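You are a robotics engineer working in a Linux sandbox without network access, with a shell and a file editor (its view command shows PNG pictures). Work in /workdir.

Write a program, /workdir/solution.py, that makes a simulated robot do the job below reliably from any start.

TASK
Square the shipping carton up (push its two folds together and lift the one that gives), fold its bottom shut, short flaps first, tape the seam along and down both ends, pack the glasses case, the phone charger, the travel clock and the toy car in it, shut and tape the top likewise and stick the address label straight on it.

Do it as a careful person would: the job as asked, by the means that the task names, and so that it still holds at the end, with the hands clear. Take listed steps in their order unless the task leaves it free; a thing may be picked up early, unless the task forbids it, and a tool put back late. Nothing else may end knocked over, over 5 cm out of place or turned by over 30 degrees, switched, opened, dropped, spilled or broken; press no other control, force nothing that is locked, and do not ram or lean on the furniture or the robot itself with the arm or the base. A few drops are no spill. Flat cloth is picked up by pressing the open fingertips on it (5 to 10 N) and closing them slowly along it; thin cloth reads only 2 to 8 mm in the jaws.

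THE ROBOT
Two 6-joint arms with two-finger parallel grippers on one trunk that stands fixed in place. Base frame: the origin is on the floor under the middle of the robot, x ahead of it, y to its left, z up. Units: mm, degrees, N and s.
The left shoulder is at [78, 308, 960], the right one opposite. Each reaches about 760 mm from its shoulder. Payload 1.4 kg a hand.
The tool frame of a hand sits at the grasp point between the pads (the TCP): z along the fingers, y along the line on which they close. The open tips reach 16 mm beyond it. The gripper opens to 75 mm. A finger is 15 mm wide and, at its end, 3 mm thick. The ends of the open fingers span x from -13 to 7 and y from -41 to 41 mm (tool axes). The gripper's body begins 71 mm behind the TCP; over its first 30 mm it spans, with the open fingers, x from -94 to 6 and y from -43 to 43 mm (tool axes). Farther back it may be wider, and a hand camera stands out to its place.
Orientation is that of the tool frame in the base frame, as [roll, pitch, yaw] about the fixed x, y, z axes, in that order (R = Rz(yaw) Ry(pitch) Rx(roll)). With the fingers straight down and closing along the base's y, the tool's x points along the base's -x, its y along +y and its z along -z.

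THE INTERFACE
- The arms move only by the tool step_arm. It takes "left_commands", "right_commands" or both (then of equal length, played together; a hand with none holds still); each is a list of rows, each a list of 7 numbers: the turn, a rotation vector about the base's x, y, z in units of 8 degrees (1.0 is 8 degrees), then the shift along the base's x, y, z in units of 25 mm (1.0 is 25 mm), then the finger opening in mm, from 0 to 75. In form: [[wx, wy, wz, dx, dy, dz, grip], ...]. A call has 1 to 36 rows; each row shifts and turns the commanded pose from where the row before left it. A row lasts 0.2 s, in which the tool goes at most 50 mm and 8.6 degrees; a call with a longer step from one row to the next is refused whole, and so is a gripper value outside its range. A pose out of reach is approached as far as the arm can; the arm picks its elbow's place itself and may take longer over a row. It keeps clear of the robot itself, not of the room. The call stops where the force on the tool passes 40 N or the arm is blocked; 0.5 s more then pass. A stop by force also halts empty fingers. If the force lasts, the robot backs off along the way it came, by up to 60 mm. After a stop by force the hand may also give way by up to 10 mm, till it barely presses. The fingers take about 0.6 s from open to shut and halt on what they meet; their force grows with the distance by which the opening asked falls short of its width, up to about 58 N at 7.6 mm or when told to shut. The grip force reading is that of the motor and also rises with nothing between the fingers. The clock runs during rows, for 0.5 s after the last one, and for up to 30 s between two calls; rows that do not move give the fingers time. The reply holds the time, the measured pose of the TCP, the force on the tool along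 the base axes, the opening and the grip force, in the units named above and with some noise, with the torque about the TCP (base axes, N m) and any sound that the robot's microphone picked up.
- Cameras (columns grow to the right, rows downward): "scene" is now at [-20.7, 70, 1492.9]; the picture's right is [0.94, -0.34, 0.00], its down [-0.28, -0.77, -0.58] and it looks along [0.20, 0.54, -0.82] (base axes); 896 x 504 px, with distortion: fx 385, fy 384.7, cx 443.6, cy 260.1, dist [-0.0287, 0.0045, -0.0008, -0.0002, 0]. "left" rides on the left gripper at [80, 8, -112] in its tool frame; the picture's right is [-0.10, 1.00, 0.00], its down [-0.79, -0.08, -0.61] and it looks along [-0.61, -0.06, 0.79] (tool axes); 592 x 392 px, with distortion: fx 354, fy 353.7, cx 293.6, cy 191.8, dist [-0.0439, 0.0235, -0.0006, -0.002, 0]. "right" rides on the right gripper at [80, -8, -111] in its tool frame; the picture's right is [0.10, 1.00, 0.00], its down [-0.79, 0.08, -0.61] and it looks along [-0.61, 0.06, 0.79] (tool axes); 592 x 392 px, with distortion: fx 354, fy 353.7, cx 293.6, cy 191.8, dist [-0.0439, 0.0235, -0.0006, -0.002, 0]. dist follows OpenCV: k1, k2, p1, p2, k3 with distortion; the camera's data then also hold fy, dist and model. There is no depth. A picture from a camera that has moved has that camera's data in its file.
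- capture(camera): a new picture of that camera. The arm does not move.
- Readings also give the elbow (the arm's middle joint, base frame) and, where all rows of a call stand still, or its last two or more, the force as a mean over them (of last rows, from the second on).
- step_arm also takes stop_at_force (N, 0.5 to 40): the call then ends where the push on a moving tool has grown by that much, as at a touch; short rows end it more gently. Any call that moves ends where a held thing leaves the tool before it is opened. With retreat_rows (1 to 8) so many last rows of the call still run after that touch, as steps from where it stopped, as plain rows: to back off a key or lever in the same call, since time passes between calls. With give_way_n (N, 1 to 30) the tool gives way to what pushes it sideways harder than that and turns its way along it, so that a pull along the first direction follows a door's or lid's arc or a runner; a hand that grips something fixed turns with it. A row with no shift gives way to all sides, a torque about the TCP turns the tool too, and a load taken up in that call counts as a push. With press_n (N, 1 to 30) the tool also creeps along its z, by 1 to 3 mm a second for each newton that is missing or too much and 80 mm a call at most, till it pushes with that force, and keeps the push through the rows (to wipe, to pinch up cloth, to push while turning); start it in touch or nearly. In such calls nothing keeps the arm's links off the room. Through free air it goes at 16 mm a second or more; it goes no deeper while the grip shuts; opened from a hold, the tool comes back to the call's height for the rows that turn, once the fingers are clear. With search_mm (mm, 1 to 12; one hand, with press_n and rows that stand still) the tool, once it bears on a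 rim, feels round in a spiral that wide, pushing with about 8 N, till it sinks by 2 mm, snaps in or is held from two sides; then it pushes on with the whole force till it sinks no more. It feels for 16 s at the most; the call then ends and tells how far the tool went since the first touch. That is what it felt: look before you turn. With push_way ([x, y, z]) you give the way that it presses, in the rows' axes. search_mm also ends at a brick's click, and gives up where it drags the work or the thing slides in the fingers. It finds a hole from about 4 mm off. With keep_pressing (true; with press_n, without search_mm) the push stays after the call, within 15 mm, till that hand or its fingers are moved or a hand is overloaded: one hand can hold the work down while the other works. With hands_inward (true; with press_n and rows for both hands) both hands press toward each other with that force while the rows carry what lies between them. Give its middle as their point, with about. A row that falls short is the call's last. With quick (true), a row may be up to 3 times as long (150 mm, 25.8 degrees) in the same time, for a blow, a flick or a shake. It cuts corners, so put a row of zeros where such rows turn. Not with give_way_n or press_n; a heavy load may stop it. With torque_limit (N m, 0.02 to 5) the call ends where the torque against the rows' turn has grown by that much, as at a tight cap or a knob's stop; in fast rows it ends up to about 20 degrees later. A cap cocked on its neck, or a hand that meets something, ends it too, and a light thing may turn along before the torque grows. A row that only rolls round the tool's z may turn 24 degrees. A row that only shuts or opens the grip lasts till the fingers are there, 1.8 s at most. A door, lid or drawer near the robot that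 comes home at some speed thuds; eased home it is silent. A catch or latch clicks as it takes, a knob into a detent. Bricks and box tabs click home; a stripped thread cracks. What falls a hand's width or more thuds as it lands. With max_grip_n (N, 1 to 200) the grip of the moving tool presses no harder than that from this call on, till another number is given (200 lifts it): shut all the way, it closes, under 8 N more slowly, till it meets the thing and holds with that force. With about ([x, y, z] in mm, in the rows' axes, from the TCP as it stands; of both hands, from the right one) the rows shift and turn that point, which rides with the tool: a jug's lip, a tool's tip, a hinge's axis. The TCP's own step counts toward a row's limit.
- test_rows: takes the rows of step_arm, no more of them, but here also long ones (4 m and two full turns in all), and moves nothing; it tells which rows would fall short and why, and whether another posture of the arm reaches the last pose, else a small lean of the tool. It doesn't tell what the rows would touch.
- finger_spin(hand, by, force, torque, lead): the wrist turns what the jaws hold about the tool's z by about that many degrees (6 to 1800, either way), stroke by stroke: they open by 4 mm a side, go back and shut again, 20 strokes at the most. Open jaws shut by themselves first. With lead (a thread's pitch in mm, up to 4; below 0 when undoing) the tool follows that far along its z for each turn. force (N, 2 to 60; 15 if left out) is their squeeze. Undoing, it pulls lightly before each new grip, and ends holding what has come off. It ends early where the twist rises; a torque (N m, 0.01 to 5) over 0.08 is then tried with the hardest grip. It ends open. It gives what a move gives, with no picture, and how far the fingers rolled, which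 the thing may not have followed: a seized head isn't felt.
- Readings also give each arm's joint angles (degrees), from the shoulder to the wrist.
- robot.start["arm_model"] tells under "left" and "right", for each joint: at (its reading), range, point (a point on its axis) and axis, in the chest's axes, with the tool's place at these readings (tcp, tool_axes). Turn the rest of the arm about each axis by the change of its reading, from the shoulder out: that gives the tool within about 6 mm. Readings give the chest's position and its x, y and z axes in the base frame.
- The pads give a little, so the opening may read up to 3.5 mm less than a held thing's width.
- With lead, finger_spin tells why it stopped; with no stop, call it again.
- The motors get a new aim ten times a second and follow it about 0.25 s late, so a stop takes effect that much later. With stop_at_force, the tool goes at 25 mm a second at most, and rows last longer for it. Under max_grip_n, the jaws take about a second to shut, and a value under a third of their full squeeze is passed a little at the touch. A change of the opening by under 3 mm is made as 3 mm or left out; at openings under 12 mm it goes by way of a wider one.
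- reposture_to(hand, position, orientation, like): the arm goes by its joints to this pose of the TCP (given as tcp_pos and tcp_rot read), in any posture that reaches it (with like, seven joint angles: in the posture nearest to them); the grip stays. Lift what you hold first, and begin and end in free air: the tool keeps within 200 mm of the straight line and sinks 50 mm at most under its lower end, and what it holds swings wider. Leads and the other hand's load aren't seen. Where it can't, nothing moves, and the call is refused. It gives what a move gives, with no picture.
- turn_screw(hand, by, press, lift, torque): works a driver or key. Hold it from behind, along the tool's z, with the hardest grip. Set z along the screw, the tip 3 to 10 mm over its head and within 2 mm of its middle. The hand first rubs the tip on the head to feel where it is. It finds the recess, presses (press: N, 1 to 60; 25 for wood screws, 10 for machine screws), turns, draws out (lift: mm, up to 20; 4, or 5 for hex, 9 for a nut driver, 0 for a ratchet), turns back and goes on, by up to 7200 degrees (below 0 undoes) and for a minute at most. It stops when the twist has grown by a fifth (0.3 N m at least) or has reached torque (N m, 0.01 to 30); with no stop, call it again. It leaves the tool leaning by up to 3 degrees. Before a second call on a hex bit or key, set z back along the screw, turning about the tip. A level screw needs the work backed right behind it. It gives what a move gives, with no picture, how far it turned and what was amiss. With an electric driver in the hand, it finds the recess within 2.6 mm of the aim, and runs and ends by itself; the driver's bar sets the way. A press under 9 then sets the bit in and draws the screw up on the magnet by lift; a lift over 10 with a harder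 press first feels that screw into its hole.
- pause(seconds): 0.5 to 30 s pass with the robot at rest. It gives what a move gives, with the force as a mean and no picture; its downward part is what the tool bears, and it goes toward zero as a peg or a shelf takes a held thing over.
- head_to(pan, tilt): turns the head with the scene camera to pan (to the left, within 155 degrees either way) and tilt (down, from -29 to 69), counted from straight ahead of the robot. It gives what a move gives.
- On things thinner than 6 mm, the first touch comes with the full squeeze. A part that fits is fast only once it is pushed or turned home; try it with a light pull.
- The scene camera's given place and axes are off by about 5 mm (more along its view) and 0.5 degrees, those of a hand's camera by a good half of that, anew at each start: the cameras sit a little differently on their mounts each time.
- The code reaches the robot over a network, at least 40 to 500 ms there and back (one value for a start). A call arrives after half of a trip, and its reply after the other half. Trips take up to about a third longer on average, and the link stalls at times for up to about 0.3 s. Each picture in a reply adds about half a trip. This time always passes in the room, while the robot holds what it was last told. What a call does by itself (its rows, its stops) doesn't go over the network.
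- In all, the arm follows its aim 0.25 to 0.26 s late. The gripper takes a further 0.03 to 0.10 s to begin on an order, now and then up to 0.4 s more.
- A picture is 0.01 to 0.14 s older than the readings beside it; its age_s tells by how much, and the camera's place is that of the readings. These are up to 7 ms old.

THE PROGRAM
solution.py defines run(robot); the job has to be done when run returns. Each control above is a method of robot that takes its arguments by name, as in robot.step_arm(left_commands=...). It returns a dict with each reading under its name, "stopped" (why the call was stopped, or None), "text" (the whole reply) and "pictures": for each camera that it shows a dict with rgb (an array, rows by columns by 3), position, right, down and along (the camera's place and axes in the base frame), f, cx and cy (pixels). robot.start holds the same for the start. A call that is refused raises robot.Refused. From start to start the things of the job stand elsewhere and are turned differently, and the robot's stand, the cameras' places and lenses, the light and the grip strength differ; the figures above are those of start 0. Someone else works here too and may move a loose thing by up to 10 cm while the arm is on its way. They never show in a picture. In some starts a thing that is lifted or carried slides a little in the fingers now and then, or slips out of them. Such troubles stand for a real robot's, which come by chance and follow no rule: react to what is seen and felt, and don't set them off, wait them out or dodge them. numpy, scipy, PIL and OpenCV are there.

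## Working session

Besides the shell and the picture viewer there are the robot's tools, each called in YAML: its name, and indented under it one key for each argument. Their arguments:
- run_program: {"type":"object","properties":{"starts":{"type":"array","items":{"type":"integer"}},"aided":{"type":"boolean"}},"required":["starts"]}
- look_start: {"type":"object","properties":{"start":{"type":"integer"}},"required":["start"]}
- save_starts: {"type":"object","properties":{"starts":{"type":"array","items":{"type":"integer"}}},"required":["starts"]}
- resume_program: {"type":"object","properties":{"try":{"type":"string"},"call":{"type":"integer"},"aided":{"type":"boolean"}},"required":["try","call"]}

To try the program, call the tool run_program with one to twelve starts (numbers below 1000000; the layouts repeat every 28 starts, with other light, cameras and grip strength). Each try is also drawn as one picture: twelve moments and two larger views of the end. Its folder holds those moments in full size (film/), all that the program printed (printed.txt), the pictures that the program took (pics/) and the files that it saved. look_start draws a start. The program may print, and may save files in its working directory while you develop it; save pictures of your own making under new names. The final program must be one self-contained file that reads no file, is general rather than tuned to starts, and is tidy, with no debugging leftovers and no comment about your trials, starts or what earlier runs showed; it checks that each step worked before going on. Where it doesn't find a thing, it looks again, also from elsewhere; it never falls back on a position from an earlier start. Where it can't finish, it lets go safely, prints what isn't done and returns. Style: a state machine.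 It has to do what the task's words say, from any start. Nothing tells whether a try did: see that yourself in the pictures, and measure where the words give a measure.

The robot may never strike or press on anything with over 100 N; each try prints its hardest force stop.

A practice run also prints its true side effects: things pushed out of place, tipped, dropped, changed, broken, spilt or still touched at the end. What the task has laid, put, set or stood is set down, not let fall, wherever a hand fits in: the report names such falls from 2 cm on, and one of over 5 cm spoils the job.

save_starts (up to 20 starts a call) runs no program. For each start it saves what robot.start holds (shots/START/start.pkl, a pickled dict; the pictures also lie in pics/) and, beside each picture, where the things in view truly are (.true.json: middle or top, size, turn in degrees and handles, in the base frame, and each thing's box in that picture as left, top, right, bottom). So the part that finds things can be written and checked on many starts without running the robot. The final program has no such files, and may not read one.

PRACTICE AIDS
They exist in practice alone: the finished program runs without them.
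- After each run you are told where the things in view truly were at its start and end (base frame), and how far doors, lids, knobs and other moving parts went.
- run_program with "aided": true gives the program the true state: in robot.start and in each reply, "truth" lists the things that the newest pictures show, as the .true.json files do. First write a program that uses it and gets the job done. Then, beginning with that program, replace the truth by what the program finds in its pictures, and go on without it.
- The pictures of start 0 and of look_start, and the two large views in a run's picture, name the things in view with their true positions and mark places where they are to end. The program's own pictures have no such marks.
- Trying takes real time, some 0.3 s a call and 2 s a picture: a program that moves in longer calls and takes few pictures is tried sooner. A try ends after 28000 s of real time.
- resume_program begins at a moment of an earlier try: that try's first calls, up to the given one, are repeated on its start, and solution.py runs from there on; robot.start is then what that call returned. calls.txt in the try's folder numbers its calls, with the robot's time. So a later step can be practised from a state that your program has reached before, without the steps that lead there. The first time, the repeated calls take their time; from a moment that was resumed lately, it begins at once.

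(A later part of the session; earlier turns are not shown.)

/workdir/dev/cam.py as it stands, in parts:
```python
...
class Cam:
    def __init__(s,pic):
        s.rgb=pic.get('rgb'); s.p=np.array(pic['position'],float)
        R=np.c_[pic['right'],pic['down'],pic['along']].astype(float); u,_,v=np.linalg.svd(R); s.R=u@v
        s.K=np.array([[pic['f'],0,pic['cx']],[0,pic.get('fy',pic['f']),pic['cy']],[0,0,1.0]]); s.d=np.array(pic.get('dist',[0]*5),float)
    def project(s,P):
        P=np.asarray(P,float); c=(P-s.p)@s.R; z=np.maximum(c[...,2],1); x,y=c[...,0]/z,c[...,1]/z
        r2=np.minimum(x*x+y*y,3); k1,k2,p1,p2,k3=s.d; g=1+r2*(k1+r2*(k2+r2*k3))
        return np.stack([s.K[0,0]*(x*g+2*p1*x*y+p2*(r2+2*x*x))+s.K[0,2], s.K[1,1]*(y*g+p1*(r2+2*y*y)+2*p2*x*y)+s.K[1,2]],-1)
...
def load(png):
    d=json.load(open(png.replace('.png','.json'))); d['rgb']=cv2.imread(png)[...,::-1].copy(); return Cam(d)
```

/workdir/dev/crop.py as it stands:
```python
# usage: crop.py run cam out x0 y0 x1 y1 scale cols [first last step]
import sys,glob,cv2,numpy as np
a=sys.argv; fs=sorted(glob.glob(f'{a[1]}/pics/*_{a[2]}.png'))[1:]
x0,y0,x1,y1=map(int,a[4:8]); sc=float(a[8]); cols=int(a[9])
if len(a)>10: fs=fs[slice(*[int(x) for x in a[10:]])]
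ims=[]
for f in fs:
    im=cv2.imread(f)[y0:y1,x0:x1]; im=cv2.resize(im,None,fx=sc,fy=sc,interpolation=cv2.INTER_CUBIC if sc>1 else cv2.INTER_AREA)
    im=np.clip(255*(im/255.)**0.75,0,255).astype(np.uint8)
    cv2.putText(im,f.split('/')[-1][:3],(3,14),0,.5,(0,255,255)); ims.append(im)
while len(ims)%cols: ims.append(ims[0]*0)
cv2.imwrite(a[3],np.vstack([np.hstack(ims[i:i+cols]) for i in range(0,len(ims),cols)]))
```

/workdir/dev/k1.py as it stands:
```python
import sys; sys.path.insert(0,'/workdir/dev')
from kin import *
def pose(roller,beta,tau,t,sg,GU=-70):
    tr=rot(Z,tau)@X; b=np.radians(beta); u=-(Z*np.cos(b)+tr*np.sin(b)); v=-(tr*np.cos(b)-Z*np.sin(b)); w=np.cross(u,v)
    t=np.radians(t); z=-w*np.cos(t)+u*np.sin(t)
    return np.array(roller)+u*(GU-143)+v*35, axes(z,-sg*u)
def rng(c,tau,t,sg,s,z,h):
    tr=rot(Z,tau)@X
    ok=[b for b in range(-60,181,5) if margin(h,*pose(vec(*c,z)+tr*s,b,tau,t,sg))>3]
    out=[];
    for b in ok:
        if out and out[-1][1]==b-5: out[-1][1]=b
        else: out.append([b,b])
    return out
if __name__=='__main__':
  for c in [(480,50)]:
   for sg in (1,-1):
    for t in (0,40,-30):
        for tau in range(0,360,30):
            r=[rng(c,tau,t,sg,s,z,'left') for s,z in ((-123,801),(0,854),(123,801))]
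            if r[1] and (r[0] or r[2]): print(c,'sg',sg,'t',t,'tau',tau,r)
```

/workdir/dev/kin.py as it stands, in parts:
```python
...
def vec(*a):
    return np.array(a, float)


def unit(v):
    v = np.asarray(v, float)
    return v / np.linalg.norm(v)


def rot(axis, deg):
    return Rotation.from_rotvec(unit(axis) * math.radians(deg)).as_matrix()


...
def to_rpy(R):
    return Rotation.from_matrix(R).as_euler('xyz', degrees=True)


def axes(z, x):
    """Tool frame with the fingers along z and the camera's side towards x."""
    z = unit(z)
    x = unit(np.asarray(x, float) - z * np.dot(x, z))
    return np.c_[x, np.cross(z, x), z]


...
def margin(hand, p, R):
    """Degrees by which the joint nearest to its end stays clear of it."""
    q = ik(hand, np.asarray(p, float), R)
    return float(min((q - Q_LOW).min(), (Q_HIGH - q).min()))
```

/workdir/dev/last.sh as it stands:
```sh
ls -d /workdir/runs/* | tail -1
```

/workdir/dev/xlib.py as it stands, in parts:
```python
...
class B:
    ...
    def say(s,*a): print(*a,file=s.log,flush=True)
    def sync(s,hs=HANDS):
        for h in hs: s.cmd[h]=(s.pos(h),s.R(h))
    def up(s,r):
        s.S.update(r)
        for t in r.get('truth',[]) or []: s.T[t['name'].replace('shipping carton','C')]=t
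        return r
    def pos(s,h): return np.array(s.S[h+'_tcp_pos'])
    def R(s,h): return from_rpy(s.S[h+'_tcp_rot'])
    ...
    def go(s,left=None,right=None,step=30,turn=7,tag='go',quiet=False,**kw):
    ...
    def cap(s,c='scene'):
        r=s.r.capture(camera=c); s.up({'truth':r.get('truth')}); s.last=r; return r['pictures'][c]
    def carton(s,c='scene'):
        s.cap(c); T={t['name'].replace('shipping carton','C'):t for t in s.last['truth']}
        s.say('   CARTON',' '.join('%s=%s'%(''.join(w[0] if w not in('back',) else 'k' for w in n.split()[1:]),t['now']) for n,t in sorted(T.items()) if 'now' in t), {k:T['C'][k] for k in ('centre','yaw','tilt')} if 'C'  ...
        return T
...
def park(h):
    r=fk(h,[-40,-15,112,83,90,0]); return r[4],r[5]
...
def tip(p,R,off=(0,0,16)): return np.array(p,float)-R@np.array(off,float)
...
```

```bash
cd /workdir
cat > solution.py <<'EOF'
import sys; sys.path.insert(0,'/workdir/dev')
from xlib import *
def side(d,a,x=-X):
    d=unit(d); a=np.radians(a); return axes(d*np.sin(a)-Z*np.cos(a),x)
def run(robot):
    b=B(robot)
    C=vec(448,25,740); u=rot(Z,-88)@X; v=rot(Z,-88)@Y
    RL,RR=side(u,45,-v),side(-u,25,-v)
    oL=(0,0,16); oR=(0,-38,16)
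    pl=C-u*130; pr=C+u*278
    b.go(left=[(tip(pl+Z*150,RL,oL),RL,0),(tip(pl+Z*20,RL,oL),RL)],right=[(tip(pr+Z*150,RR,oR),RR,75),(tip(pr+Z*20,RR,oR),RR)],quiet=True)
    b.go(left=[(tip(pl-Z*12,RL,oL),RL)],right=[(tip(pr-Z*12,RR,oR),RR)],step=5,tag='down')
    b.cap('left');b.cap('right');b.cap()
    b.go(left=[(b.cmd['left'][0]+u*40,)],right=[(b.cmd['right'][0]-u*40,)],step=4,tag='in')
    b.cap('left');b.cap('right');b.carton()
    p0=b.cmd['right'][0]+Z*20
    for th in (5,15,30,50,70,90,110):
        t=np.radians(th); R=side(-u,25+max(0,th-30)*0.2,-v)
        b.go(right=[(p0+RR@np.array(oR)-R@np.array(oR)+Z*150*np.sin(t)-u*150*(1-np.cos(t)),R)],step=5,tag='lift %d'%th)
        b.carton(); b.cap('right')
    b.go(right=[(b.cmd['right'][0]+u*100+Z*60,)],step=10)
    b.carton()
    b.go(left=[(b.cmd['left'][0]-u*60+Z*20,),(b.cmd['left'][0]-u*80+Z*200,)],step=10)
    b.carton()
    robot.pause(seconds=10)
    b.carton()
EOF
```

```text
(no output)
```

run_program:
  starts: [27]
  aided: true

```text
start 27: the program ran to its end; ended at 55 s after 36 calls; force stops 0; side effects: none; picture: runs/009_start27/film.png
truly, at the start (base frame, mm): shipping carton middle [448.0, 25.0, 742.0], turned -88.0 degrees; glasses case middle [306.0, -433.0, 762.0], turned 170.0 degrees; shipping carton inside top [404.0, 24.0, 818.0], turned -88.0 degrees; phone charger middle [401.0, -361.0, 758.0], turned 164.0 degrees; travel clock middle [328.0, -342.0, 772.0], turned 173.0 degrees; toy car middle [252.0, -325.0, 763.0], turned 171.0 degrees; address label middle [514.0, -417.0, 815.0], turned -96.0 degrees; lost property tray middle [316.0, -388.0, 747.0], turned 168.0 degrees; shipping carton left bottom flap middle [362.0, 58.0, 748.0], turned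 to 0.0 degrees (shut 90.0, open 0.0); shipping carton front bottom flap middle [359.0, 22.0, 742.0], turned to 0.0 degrees (shut 90.0, open 0.0); shipping carton back bottom flap middle [364.0, -127.0, 751.0], turned to 0.0 degrees (shut 90.0, open 0.0); shipping carton right bottom flap middle [369.0, -162.0, 744.0], turned to -0.0 degrees (shut 90.0, open 0.0); shipping carton left wall middle [447.0, 60.0, 748.0], turned to 2.0 degrees (shut 90.0, open 0.0); shipping carton right wall middle [453.0, -160.0, 744.0], turned to 2.0 degrees (shut 90.0, open 0.0); label feeder middle [540.0, -420.0, 777.0], turned -96.0 degrees; shipping carton back wall middle [452.0, -125.0, 751.0], turned to 178.0 degrees (shut 90.0, open 0.0)
truly, at the end (base frame, mm): shipping carton middle [447.0, 41.0, 742.0], turned -89.0 degrees; shipping carton inside top [402.0, 40.0, 818.0], turned -89.0 degrees; phone charger middle [401.0, -361.0, 758.0], turned 164.0 degrees; travel clock middle [328.0, -342.0, 772.0], turned 173.0 degrees; toy car middle [252.0, -325.0, 763.0], turned 171.0 degrees; address label middle [514.0, -417.0, 815.0], turned -96.0 degrees; shipping carton back wall middle [449.0, -109.0, 751.0], turned to 178.0 degrees (shut 90.0, open 0.0); red tape gun middle [569.0, 250.0, 769.0], turned -37.0 degrees; shipping carton left wall middle [446.0, 76.0, 748.0], turned to 2.0 degrees (shut 90.0, open 0.0); shipping carton back top flap middle [537.0, -108.0, 751.0], turned to 0.0 degrees (shut 90.0, open 0.0); shipping carton back bottom flap middle [360.0, -110.0, 751.0], turned to 0.0 degrees (shut 90.0, open 0.0); shipping carton left bottom flap middle [361.0, 75.0, 748.0], turned to 0.0 degrees (shut 90.0, open 0.0); shipping carton left top flap middle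 [531.0, 77.0, 748.0], turned to 0.0 degrees (shut 90.0, open 0.0); shipping carton front bottom flap middle [358.0, 39.0, 742.0], turned to 0.0 degrees (shut 90.0, open 0.0); shipping carton front top flap middle [535.0, 42.0, 742.0], turned to 0.0 degrees (shut 90.0, open 0.0); carton leaflet middle [784.0, -144.0, 873.0], turned -114.0 degrees
truly, parts that move: shipping carton left bottom flap turns from 90 (shut) to 0 (open) degrees: 0 at the start, 0 to 0 on the way, 0 at the end; shipping carton front bottom flap turns from 90 (shut) to 0 (open) degrees: 0 at the start, 0 to 0 on the way, 0 at the end; shipping carton back bottom flap turns from 90 (shut) to 0 (open) degrees: 0 at the start, 0 to 0 on the way, 0 at the end; shipping carton right bottom flap turns from 90 (shut) to 0 (open) degrees: -0 at the start, -0 to -0 on the way, -0 at the end; shipping carton left wall turns from 90 (shut) to 0 (open) degrees: 2 at the start, 2 to 2 on the way, 2 at the end; shipping carton right wall turns from 90 (shut) to 0 (open) degrees: 2 at the start, 2 to 2 on the way, 2 at the end; shipping carton back wall turns from 90 (shut) to 0 (open) degrees: 178 at the start, 178 to 178 on the way, 178 at the end; shipping carton right top flap turns from 90 (shut) to 0 (open) degrees: -0 at the start, -0 to -0 on the way, -0 at the end
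```

```bash
cd /workdir; R=$(sh dev/last.sh); cut -c1-170 $R/log.txt; python3 dev/crop.py $R scene pics/m.png 280 100 620 360 1.1 4
```

```text
down t 5.6 
    l [460.4 162.7 770.4] e [17.3 -3.5 31.1] [-1.9 -4.7 -0.7] F [-5.   0.  11.6] w 0.0 q [ 2.  52.1 91.6 28.1 43.3  4.9]
    r [ 460.3 -228.3  772. ] e [ 3.6 -3.1 13.4] [-0.4 -0.7 -0.1] F [-1.8 -1.9  4.7] w 74.9 q [ 0.5 51.5 82.5 46.  65.4 -1.6]
in t 9.5 
    l [475.1 131.2 766.4] e [30.6  4.9 27.1] [-1.5 -7.8 -0.1] F [-3.   3.2  9.9] w 0.0 q [ 6.1 52.6 91.7 19.8 44.9 11.4]
    r [ 461.4 -220.5  768.3] e [  6.1 -35.3   9.7] [-6.  -0.2 -1.7] F [ 1.7 -7.5  7.8] w 74.9 q [ 3.3 51.2 82.4 45.2 71.   3.1]
   CARTON kbf=0.0 ktf=0.0 kw=178.0 ftf=0.0 lbf=0.0 ltf=0.0 lw=2.0 rtf=-0.0 rw=2.0 {'centre': [448.0, 25.0, 742.0], 'yaw': -88.0, 'tilt': 0}
lift 5 t 12.7 
    r [ 452.5 -189.1  780.6] e [ -2.8  -4.5 -11. ] [-0.9  1.1  0.1] F [ 1.5  0.3 -1.8] w 74.9 q [ 5.8 50.3 82.7 46.4 65.9  4.1]
   CARTON kbf=0.0 ktf=0.0 kw=178.0 fbf=0.0 ftf=0.0 lbf=0.0 ltf=0.0 lw=2.0 rtf=-0.0 rw=2.0 {'centre': [447.0, 40.0, 742.0], 'yaw': -89.0, 'tilt': 0}
lift 15 t 15.5 
    r [ 451.8 -184.7  806.6] e [ -3.4  -4.6 -10.8] [-0.8  1.2 -0.1] F [-0.7  0.7 -0.7] w 74.9 q [ 6.3 47.5 81.4 50.3 65.8  4.8]
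   CARTON kbf=0.0 ktf=0.0 kw=178.0 ftf=0.0 lbf=0.0 ltf=0.0 lw=2.0 rtf=-0.0 rw=2.0 {'centre': [447.0, 41.0, 742.0], 'yaw': -89.0, 'tilt': 0}
lift 30 t 18.6 
    r [ 452.8 -168.4  842.6] e [ -1.8  -3.3 -11. ] [-0.7  1.2  0. ] F [-0.9  0.2 -1.3] w 74.9 q [ 8.3 44.6 77.7 55.9 65.7  7. ]
   CARTON kbf=0.0 ktf=0.0 kw=178.0 ftf=0.0 lbf=0.0 ltf=0.0 lw=2.0 rtf=-0.0 rw=2.0 {'centre': [447.0, 41.0, 742.0], 'yaw': -89.0, 'tilt': 0}
lift 50 t 22.3 
    r [ 452.  -137.2  884.8] e [ -1.5  -3.4 -10.5] [-0.9  1.1  0. ] F [ 0.3  0.1 -0.7] w 74.9 q [11.  42.4 72.9 60.9 62.1 10.2]
   CARTON kbf=0.0 ktf=0.0 kw=178.0 fbf=0.0 ftf=0.0 lbf=0.0 ltf=0.0 lw=2.0 rw=2.0 {'centre': [447.0, 41.0, 742.0], 'yaw': -89.0, 'tilt': 0}
lift 70 t 26.0 
    r [451.9 -93.9 913.5] e [-0.2 -2.8 -9.6] [-1.1  0.8 -0.2] F [-2.5 -0.2 -1.2] w 74.9 q [15.2 41.9 68.5 62.2 58.8 15.7]
   CARTON kbf=0.0 ktf=0.0 kw=178.0 fbf=0.0 ftf=0.0 lbf=0.0 ltf=0.0 lw=2.0 {'centre': [447.0, 41.0, 742.0], 'yaw': -89.0, 'tilt': 0}
lift 90 t 29.5 
    r [450.  -45.6 933.4] e [-0.3 -3.4 -0.2] [-0.5 -0.2 -0.1] F [0.9 0.  0.6] w 74.9 q [19.8 41.8 65.9 59.3 55.6 21.9]
   CARTON kbf=0.0 ktf=0.0 kw=178.0 fbf=0.0 ftf=0.0 lbf=0.0 ltf=0.0 lw=2.0 {'centre': [447.0, 41.0, 742.0], 'yaw': -89.0, 'tilt': 0}
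lift 110 t 33.0 
    r [448.    3.  926.7] e [-0.6 -3.5  0.7] [-0.7 -0.1 -0.1] F [-2.9 -1.2  0. ] w 74.9 q [24.3 44.1 65.5 52.4 53.3 28.4]
   CARTON kbf=0.0 ktf=0.0 kw=178.0 fbf=0.0 ftf=0.0 lbf=0.0 ltf=0.0 lw=2.0 {'centre': [447.0, 41.0, 742.0], 'yaw': -89.0, 'tilt': 0}
go t 36.8 
    r [451.3 -92.1 976.1] e [-0.8  1.3 -9.9] [-0.8  1.1  0. ] F [-0.5  1.  -0.6] w 74.9 q [13.  40.3 60.3 71.3 50.4 14.3]
   CARTON kbf=0.0 ktf=0.0 kw=178.0 fbf=0.0 ftf=0.0 lbf=0.0 ltf=0.0 lw=2.0 {'centre': [447.0, 41.0, 742.0], 'yaw': -89.0, 'tilt': 0}
go t 43.1 
    l [440.3 203.8 934.6] e [-1.4 -2.4 -4.7] [-0.8  1.3  0. ] F [-0.2  0.  -0.9] w 0.0 q [-3.3 37.1 77.4 68.2 44.2 -1.9]
   CARTON kbf=0.0 ktf=0.0 kw=178.0 fbf=0.0 ftf=0.0 lbf=0.0 ltf=0.0 lw=2.0 {'centre': [447.0, 41.0, 742.0], 'yaw': -89.0, 'tilt': 0}
   CARTON kbf=0.0 ktf=0.0 kw=178.0 fbf=0.0 ftf=0.0 lbf=0.0 ltf=0.0 lw=2.0 {'centre': [447.0, 41.0, 742.0], 'yaw': -89.0, 'tilt': 0}
```

View /workdir/pics/m.png

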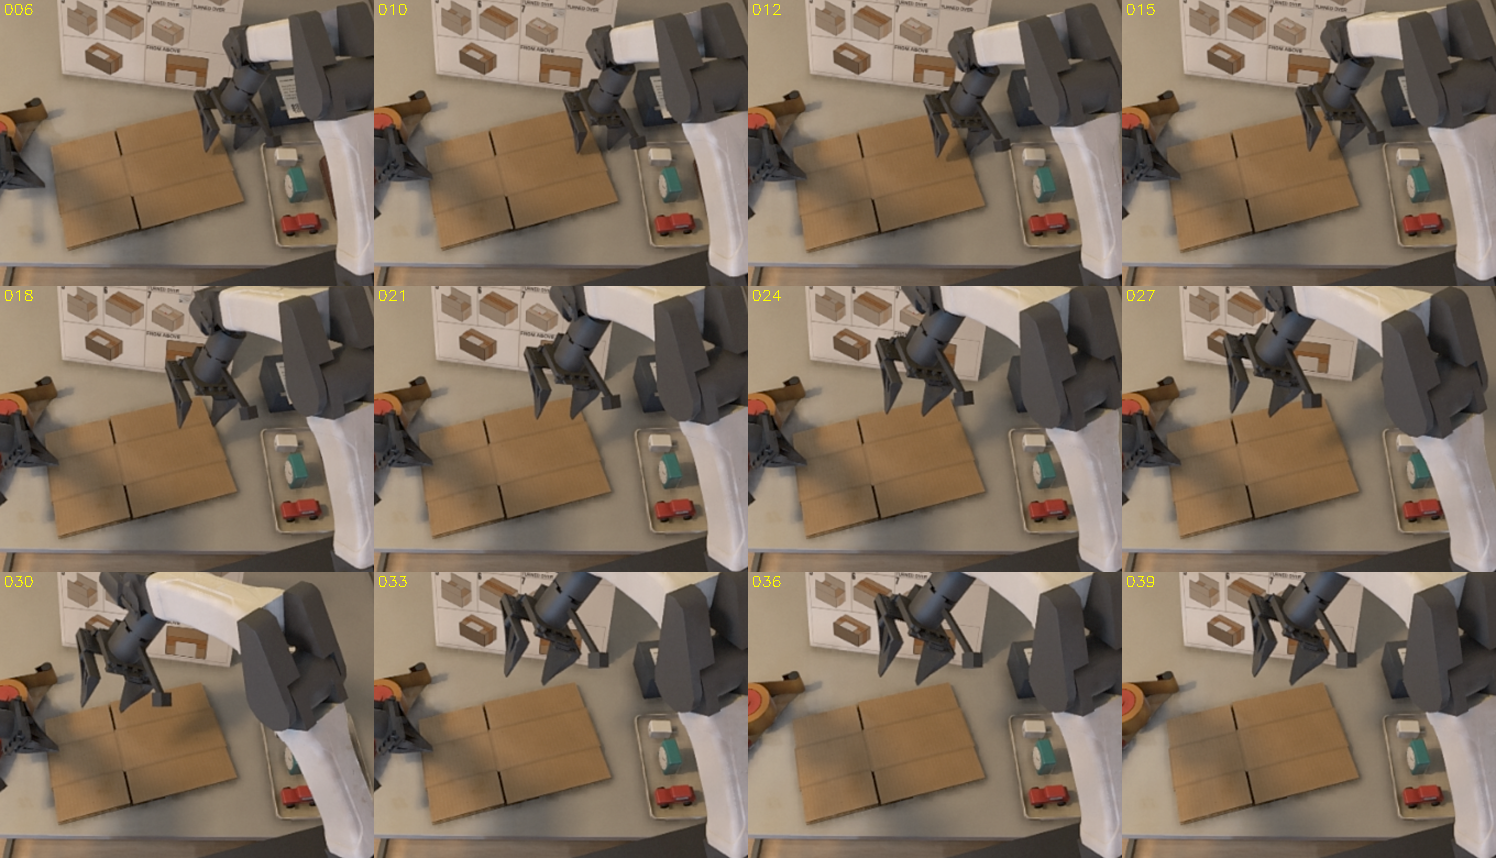

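```bash
cd /workdir
cat > solution.py <<'EOF'
import sys; sys.path.insert(0,'/workdir/dev')
from xlib import *
def run(robot):
    b=B(robot)
    b.go(left=[park('left')],quiet=True)
    b.up(robot.head_to(pan=-10,tilt=45))
    c=np.array(b.cap()['position'])
    out=[]
    for k,g in ((0,75),(1,75),(1,0),(2,0)):
        best=None
        for P in [vec(x,y,z) for x in (250,300,350) for y in (-100,0) for z in (1050,1120,1190)]:
            d=unit(P-c)
            for sg in ((1,-1) if k==0 else (1,) if k==1 else (-1,)):
              for a in range(0,360,15):
                z=rot(d,a)@unit(np.cross(d,Z))
                R=axes(z,sg*np.cross(d,z)) if k==0 else axes(z,-sg*d)
                p=P-R@vec(-20,0,-70)
                m=min(margin('right',p,R),10)-np.linalg.norm(P-c)/100
                if p[2]>950 and p[1]<150 and (best is None or m>best[0]): best=(m,p,R)
        b.say(k,best)
        try:
            b.up(robot.reposture_to(hand='right',position=best[1].tolist(),orientation=to_rpy(best[2]).tolist()))
        except robot.Refused as e: b.say(e); continue
        b.sync(); b.go(right=[(None,None,g)]*4)
        out.append((b.cap(),b.pos('right'),b.R('right')))
    pickle.dump(out,open('o.pkl','wb'))
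EOF
```

```text
(no output)
```

run_program:
  starts: [27]

```text
start 27: the program ran to its end; ended at 20 s after 15 calls; force stops 0; side effects: none; picture: runs/010_start27/film.png
truly, at the start (base frame, mm): shipping carton middle [448.0, 25.0, 742.0], turned -88.0 degrees; glasses case middle [306.0, -433.0, 762.0], turned 170.0 degrees; shipping carton inside top [404.0, 24.0, 818.0], turned -88.0 degrees; phone charger middle [401.0, -361.0, 758.0], turned 164.0 degrees; travel clock middle [328.0, -342.0, 772.0], turned 173.0 degrees; toy car middle [252.0, -325.0, 763.0], turned 171.0 degrees; address label middle [514.0, -417.0, 815.0], turned -96.0 degrees; lost property tray middle [316.0, -388.0, 747.0], turned 168.0 degrees; shipping carton left bottom flap middle [362.0, 58.0, 748.0], turned to 0.0 degrees (shut 90.0, open 0.0); shipping carton front bottom flap middle [359.0, 22.0, 742.0], turned to 0.0 degrees (shut 90.0, open 0.0); shipping carton back bottom flap middle [364.0, -127.0, 751.0], turned to 0.0 degrees (shut 90.0, open 0.0); shipping carton right bottom flap middle [369.0, -162.0, 744.0], turned to -0.0 degrees (shut 90.0, open 0.0); shipping carton left wall middle [447.0, 60.0, 748.0], turned to 2.0 degrees (shut 90.0, open 0.0); shipping carton right wall middle [453.0, -160.0, 744.0], turned to 2.0 degrees (shut 90.0, open 0.0); label feeder middle [540.0, -420.0, 777.0], turned -96.0 degrees; shipping carton back wall middle [452.0, -125.0, 751.0], turned to 178.0 degrees (shut 90.0, open 0.0)
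truly, at the end (base frame, mm): shipping carton middle [448.0, 25.0, 742.0], turned -88.0 degrees; glasses case middle [306.0, -433.0, 762.0], turned 170.0 degrees; shipping carton inside top [404.0, 24.0, 818.0], turned -88.0 degrees; phone charger middle [401.0, -361.0, 758.0], turned 164.0 degrees; travel clock middle [328.0, -342.0, 772.0], turned 173.0 degrees; toy car middle [252.0, -325.0, 763.0], turned 171.0 degrees; shipping carton left bottom flap middle [362.0, 58.0, 748.0], turned to 0.0 degrees (shut 90.0, open 0.0); shipping carton front bottom flap middle [359.0, 22.0, 742.0], turned to 0.0 degrees (shut 90.0, open 0.0); shipping carton left wall middle [447.0, 60.0, 748.0], turned to 2.0 degrees (shut 90.0, open 0.0)
truly, parts that move: shipping carton left bottom flap turns from 90 (shut) to 0 (open) degrees: 0 at the start, 0 to 0 on the way, 0 at the end; shipping carton front bottom flap turns from 90 (shut) to 0 (open) degrees: 0 at the start, 0 to 0 on the way, 0 at the end; shipping carton back bottom flap turns from 90 (shut) to 0 (open) degrees: 0 at the start, 0 to 0 on the way, 0 at the end; shipping carton right bottom flap turns from 90 (shut) to 0 (open) degrees: -0 at the start, -0 to -0 on the way, -0 at the end; shipping carton left wall turns from 90 (shut) to 0 (open) degrees: 2 at the start, 2 to 2 on the way, 2 at the end; shipping carton right wall turns from 90 (shut) to 0 (open) degrees: 2 at the start, 2 to 2 on the way, 2 at the end; shipping carton back wall turns from 90 (shut) to 0 (open) degrees: 178 at the start, 178 to 178 on the way, 178 at the end; shipping carton right top flap turns from 90 (shut) to 0 (open) degrees: -0 at the start, -0 to -0 on the way, -0 at the end
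```

```bash
cd /workdir; R=$(sh dev/last.sh); python3 - $R <<'EOF'
import sys; sys.path.insert(0,'dev')
from cam import *
import pickle
ims=[]
for i,(pic,p,R) in enumerate(pickle.load(open(sys.argv[1]+'/o.pkl','rb'))):
    c=Cam(pic); res=0.5
    zs=np.arange(-280,40,res); a=np.arange(130,-130,-res)
    ax=R[:,0] if i==0 else R[:,1]
    P=p+zs[None,:,None]*R[:,2]+a[:,None,None]*ax+(0 if i==0 else -10*R[:,0])
    uv=c.project(P).astype(np.float32); im=cv2.remap(c.rgb,uv[...,0],uv[...,1],cv2.INTER_CUBIC)
    im=np.clip(255*(im/200.)**0.55,0,255).astype(np.uint8)
    for k in range(-250,40,50): cv2.line(im,(int((k+280)/res),0),(int((k+280)/res),999),(0,255,255),1); cv2.putText(im,str(k),(int((k+280)/res)+2,12),0,.4,(0,0,255))
    for k in range(-100,130,50): cv2.line(im,(0,int((130-k)/res)),(999,int((130-k)/res)),(0,255,255),1); cv2.putText(im,str(k),(2,int((130-k)/res)-2),0,.4,(0,0,255))
    ims.append(im); print(np.round((c.p-p)@R))
while len(ims)<4: ims.append(ims[0]*0)
cv2.imwrite('pics/m.png',np.vstack([np.hstack(ims[i:i+2]) for i in (0,2)])[...,::-1])
EOF
```

```text
[-15. 390. -78.]
[364.  -2. -76.]
[364.  -2. -76.]
[-409.    7.  -71.]
```

View /workdir/pics/m.png

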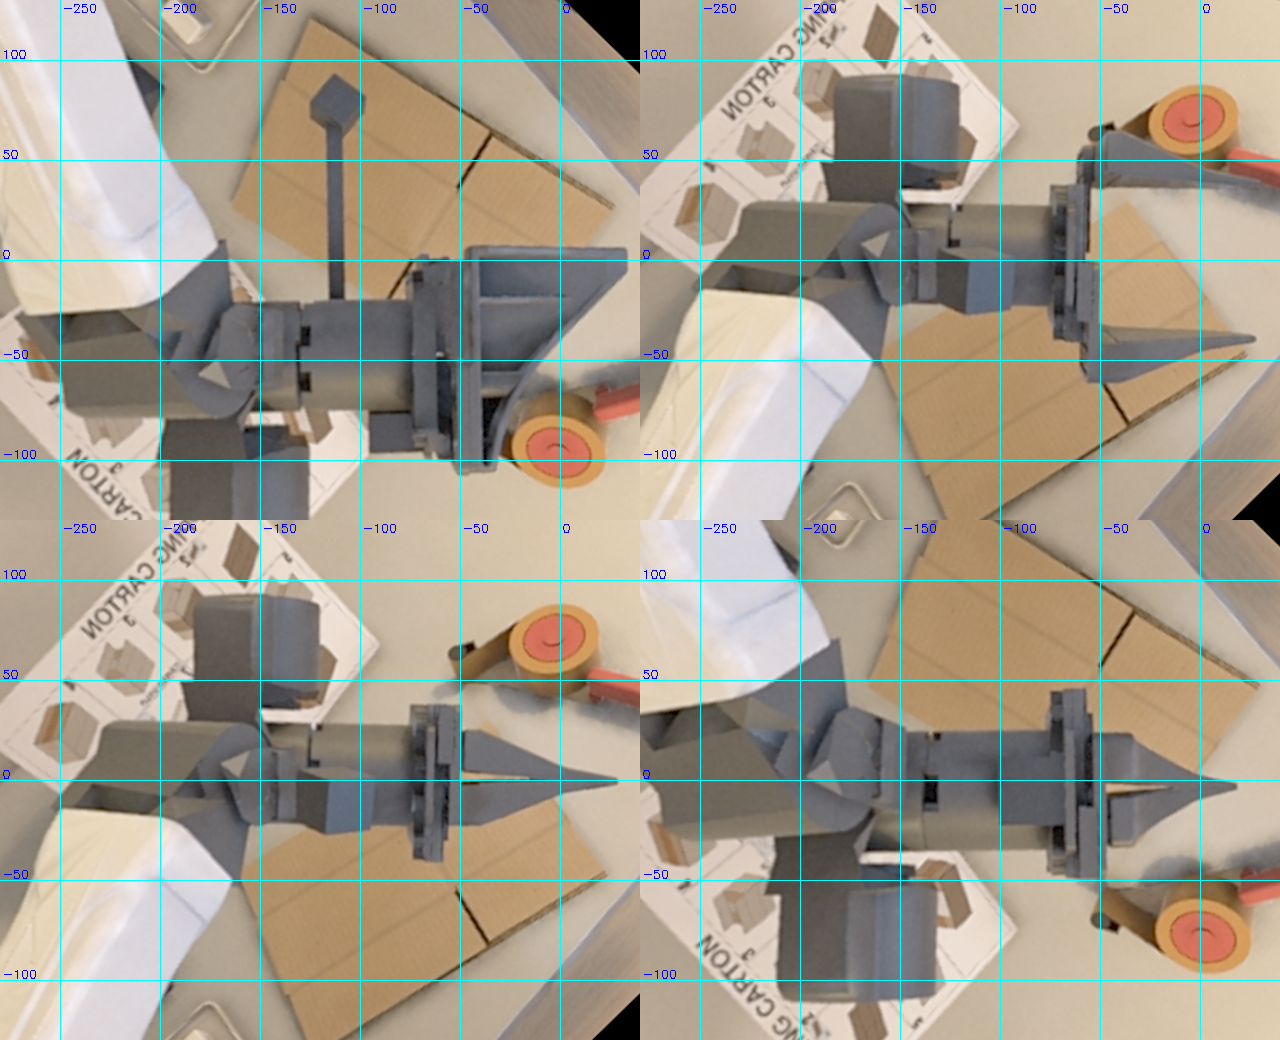

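```bash
cd /workdir && cat dev/xlib.py && cat dev/kin.py
```

```text
# experiment helper library
import sys, json, pickle
sys.path.insert(0,'/workdir/dev')
from kin import *
np.set_printoptions(precision=1,suppress=True,linewidth=200)
class B:
    def __init__(s,robot):
        s.r=robot; s.S=dict(robot.start); s.grip={h:round(s.S.get(h+'_width',75)) for h in HANDS}; s.T={}; s.n=0; s.log=open('log.txt','w')
        s.up(robot.start)
        if 'left_tcp_pos' not in s.S: s.up(robot.pause(seconds=0.5)); s.grip={h:round(s.S.get(h+'_width',75)) for h in HANDS}
        s.cmd={h:(s.pos(h),s.R(h)) for h in HANDS}
    def say(s,*a): print(*a,file=s.log,flush=True)
    def sync(s,hs=HANDS):
        for h in hs: s.cmd[h]=(s.pos(h),s.R(h))
    def up(s,r):
        s.S.update(r)
        for t in r.get('truth',[]) or []: s.T[t['name'].replace('shipping carton','C')]=t
        return r
    def pos(s,h): return np.array(s.S[h+'_tcp_pos'])
    def R(s,h): return from_rpy(s.S[h+'_tcp_rot'])
    def show(s,tag,hs=HANDS):
        s.say(tag,'t',s.S['time_s'],s.S['stopped'] or '', *[l for l in s.S['text'].split('\n') if not l.startswith(('left','right','time_s','chest','head p'))])
        for h in hs: s.say('   ',h[0],s.pos(h),'e',s.pos(h)-s.cmd[h][0],rotvec(s.R(h)@s.cmd[h][1].T),'F',np.array(s.S[h+'_force']),'w',s.S[h+'_width'],'q',np.delete(s.S[h+'_joint angles'],2))
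    def rows(s,h,way,step,turn):
        p0,R0=s.cmd[h]; out=[]
        for w in way:
            p=p0 if w[0] is None else np.array(w[0],float); R=R0 if len(w)<2 or w[1] is None else w[1]
            if len(w)>2 and w[2] is not None: s.grip[h]=w[2]
            rv=rotvec(R@R0.T); d=p-p0
            n=max(1,int(np.ceil(max(np.linalg.norm(rv)/turn,np.linalg.norm(d)/step))))
            m=margin(h,p,R)
            if m<0: s.say('  !! margin',h,p,round(m,1),ik(h,p,R))
            out+= [[*(rv/8/n),*(d/25/n),s.grip[h]]]*n
            p0,R0=p,R
        s.cmd[h]=(p0,R0)
        return out
    def go(s,left=None,right=None,step=30,turn=7,tag='go',quiet=False,**kw):
        rows={h:s.rows(h,w,step,turn) for h,w in (('left',left),('right',right)) if w is not None}
        n=max(len(r) for r in rows.values())
        for h in rows: rows[h]+=[[0]*6+[s.grip[h]]]*(n-len(rows[h]))
        for i in range(0,n,36):
            r=s.up(s.r.step_arm(**{h+'_commands':[list(map(float,x)) for x in rows[h][i:i+36]] for h in rows},**kw))
            if r['stopped']: break
        if not quiet: s.show(tag,list(rows))
        if r['stopped'] or 'press_n' in kw or 'give_way_n' in kw: s.sync(list(rows))
        return r
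    def cap(s,c='scene'):
        r=s.r.capture(camera=c); s.up({'truth':r.get('truth')}); s.last=r; return r['pictures'][c]
    def carton(s,c='scene'):
        s.cap(c); T={t['name'].replace('shipping carton','C'):t for t in s.last['truth']}
        s.say('   CARTON',' '.join('%s=%s'%(''.join(w[0] if w not in('back',) else 'k' for w in n.split()[1:]),t['now']) for n,t in sorted(T.items()) if 'now' in t), {k:T['C'][k] for k in ('centre','yaw','tilt')} if 'C' in T else '')
        return T
def tl(a,yaw=0,side=0):
    return rot(Z,yaw)@rot(X,side)@rot(Y,-a)@axes(-Z,-X)
CAM={'left':(vec(80,8,-112),vec(-.61,-.06,.79)),'right':(vec(80,-8,-111),vec(-.61,.06,.79))}
def view(h,target,direction,dist,up=0.0):
    """pose that looks at target along direction, target in the upper part of picture"""
    best=None; d=unit(direction)
    a=rot(Y,15)@unit(CAM[h][1])
    A=axes(a,X)
    for k in range(0,360,10):
        R=rot(d,k)@axes(d,X if abs(d[0])<.9 else Y)@A.T
        p=np.array(target)-d*dist-R@CAM[h][0]
        m=min(margin(h,p,R),15)-abs(ik(h,p,R)[5])*0.03
        if p[2]<815 or (p+R@CAM[h][0])[2]<800: continue
        if best is None or m>best[0]: best=(m,p,R)
    return best

def park(h):
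    r=fk(h,[-40,-15,112,83,90,0]); return r[4],r[5]
def lean(d,a):
    """fingers point down and towards horizontal direction d by a degrees; camera behind"""
    d=unit(d); a=np.radians(a); return axes(d*np.sin(a)-Z*np.cos(a),-d*np.cos(a)-Z*np.sin(a))
def tip(p,R,off=(0,0,16)): return np.array(p,float)-R@np.array(off,float)
def settle(b,tol=1.5,tries=3,**T):
    """correct the command until the readings are at the targets"""
    for i in range(tries):
        way={}
        for h,(p,R) in T.items():
            e=np.array(p)-b.pos(h); w=rotvec(R@b.R(h).T)
            if np.linalg.norm(e)>tol or np.linalg.norm(w)>0.8: way[h]=[(b.cmd[h][0]+e,from_rotvec(w)@b.cmd[h][1])]
        if not way: break
        b.go(quiet=True,**way)
    for h,(p,R) in T.items(): b.say('  settled',h,i,b.pos(h)-p,rotvec(b.R(h)@R.T),'off',b.cmd[h][0]-p,rotvec(b.cmd[h][1]@R.T),'F',np.array(b.S[h+'_force']),'w',b.S[h+'_width'])
import math
import numpy as np
import cv2
from scipy.spatial.transform import Rotation

HANDS = ('left', 'right')
SIDE = {'left': 1.0, 'right': -1.0}
X, Y, Z = np.eye(3)


def vec(*a):
    return np.array(a, float)


def unit(v):
    v = np.asarray(v, float)
    return v / np.linalg.norm(v)


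def rot(axis, deg):
    return Rotation.from_rotvec(unit(axis) * math.radians(deg)).as_matrix()


def rotvec(R):
    return np.degrees(Rotation.from_matrix(R).as_rotvec())


def from_rotvec(w):
    return Rotation.from_rotvec(np.radians(w)).as_matrix()


def from_rpy(rpy):
    return Rotation.from_euler('xyz', rpy, degrees=True).as_matrix()


def to_rpy(R):
    return Rotation.from_matrix(R).as_euler('xyz', degrees=True)


def axes(z, x):
    """Tool frame with the fingers along z and the camera's side towards x."""
    z = unit(z)
    x = unit(np.asarray(x, float) - z * np.dot(x, z))
    return np.c_[x, np.cross(z, x), z]


def wrap(deg, period=360.0):
    return (deg + period / 2) % period - period / 2


UPPER, FORE, FORE_SKEW, WRIST, HAND, CRANK, HUB = 264.0, 252.2, 13.76, 73.9, 166.5, 44.0, 20.0
Q_LOW = vec(-148, -88, 19, -88, 2, -118)
Q_HIGH = vec(173, 118, 175, 88, 178, 118)


def base_of(hand):
    return vec(60, 300 * SIDE[hand], 960)


def ik(hand, p, R):
    """Joint angles for a tool pose; the elbow's angle runs on below its range when out of reach."""
    s = SIDE[hand]
    z, x = R[:, 2], R[:, 0]
    c = p - HAND * z - CRANK * x - base_of(hand)
    phi = math.atan2(c[1], c[0])
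    r, t = vec(math.cos(phi), math.sin(phi), 0), vec(-math.sin(phi), math.cos(phi), 0)
    side = math.asin(max(-1, min(1, z @ t)))
    a = math.atan2(z @ r, z[2]) % (2 * math.pi)
    n = -math.cos(a) * r + math.sin(a) * Z
    roll = math.degrees(math.atan2(np.cross(-n, x) @ z, -n @ x))
    wr, wz = c @ r - HUB - WRIST * math.sin(a), c[2] - WRIST * math.cos(a)
    d = math.hypot(wr, wz)
    k = (d * d - UPPER ** 2 - FORE ** 2) / (2 * UPPER * FORE)
    bend = math.acos(max(-1, min(1, k)))
    q2 = math.degrees(math.atan2(wr, wz) - math.atan2(FORE * math.sin(bend), UPPER + FORE * math.cos(bend)))
    q4 = math.degrees(bend) + FORE_SKEW
    q5 = math.degrees(a) - q2 - q4
    q4 -= max(0.0, d - UPPER - FORE)
    return vec(-s * math.degrees(phi), q2, q4, q5, 90 + s * math.degrees(side), -s * roll)


def fk(hand, q):
    """Shoulder, elbow, wrist, wrist centre, TCP and tool axes at these joint angles."""
    s = SIDE[hand]
    phi = math.radians(-s * q[0])
    r, t = vec(math.cos(phi), math.sin(phi), 0), vec(-math.sin(phi), math.cos(phi), 0)
    way = lambda deg: math.sin(math.radians(deg)) * r + math.cos(math.radians(deg)) * Z
    shoulder = base_of(hand) + HUB * r
    elbow = shoulder + UPPER * way(q[1])
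    wrist = elbow + FORE * way(q[1] + q[2] - FORE_SKEW)
    u, n = way(q[1] + q[2] + q[3]), way(q[1] + q[2] + q[3] - 90)
    centre = wrist + WRIST * u
    side = math.radians(s * (q[4] - 90))
    z = math.cos(side) * u + math.sin(side) * t
    R = axes(z, rot(z, -s * q[5]) @ -n)
    return shoulder, elbow, wrist, centre, centre + HAND * z + CRANK * R[:, 0], R


def margin(hand, p, R):
    """Degrees by which the joint nearest to its end stays clear of it."""
    q = ik(hand, np.asarray(p, float), R)
    return float(min((q - Q_LOW).min(), (Q_HIGH - q).min()))
```

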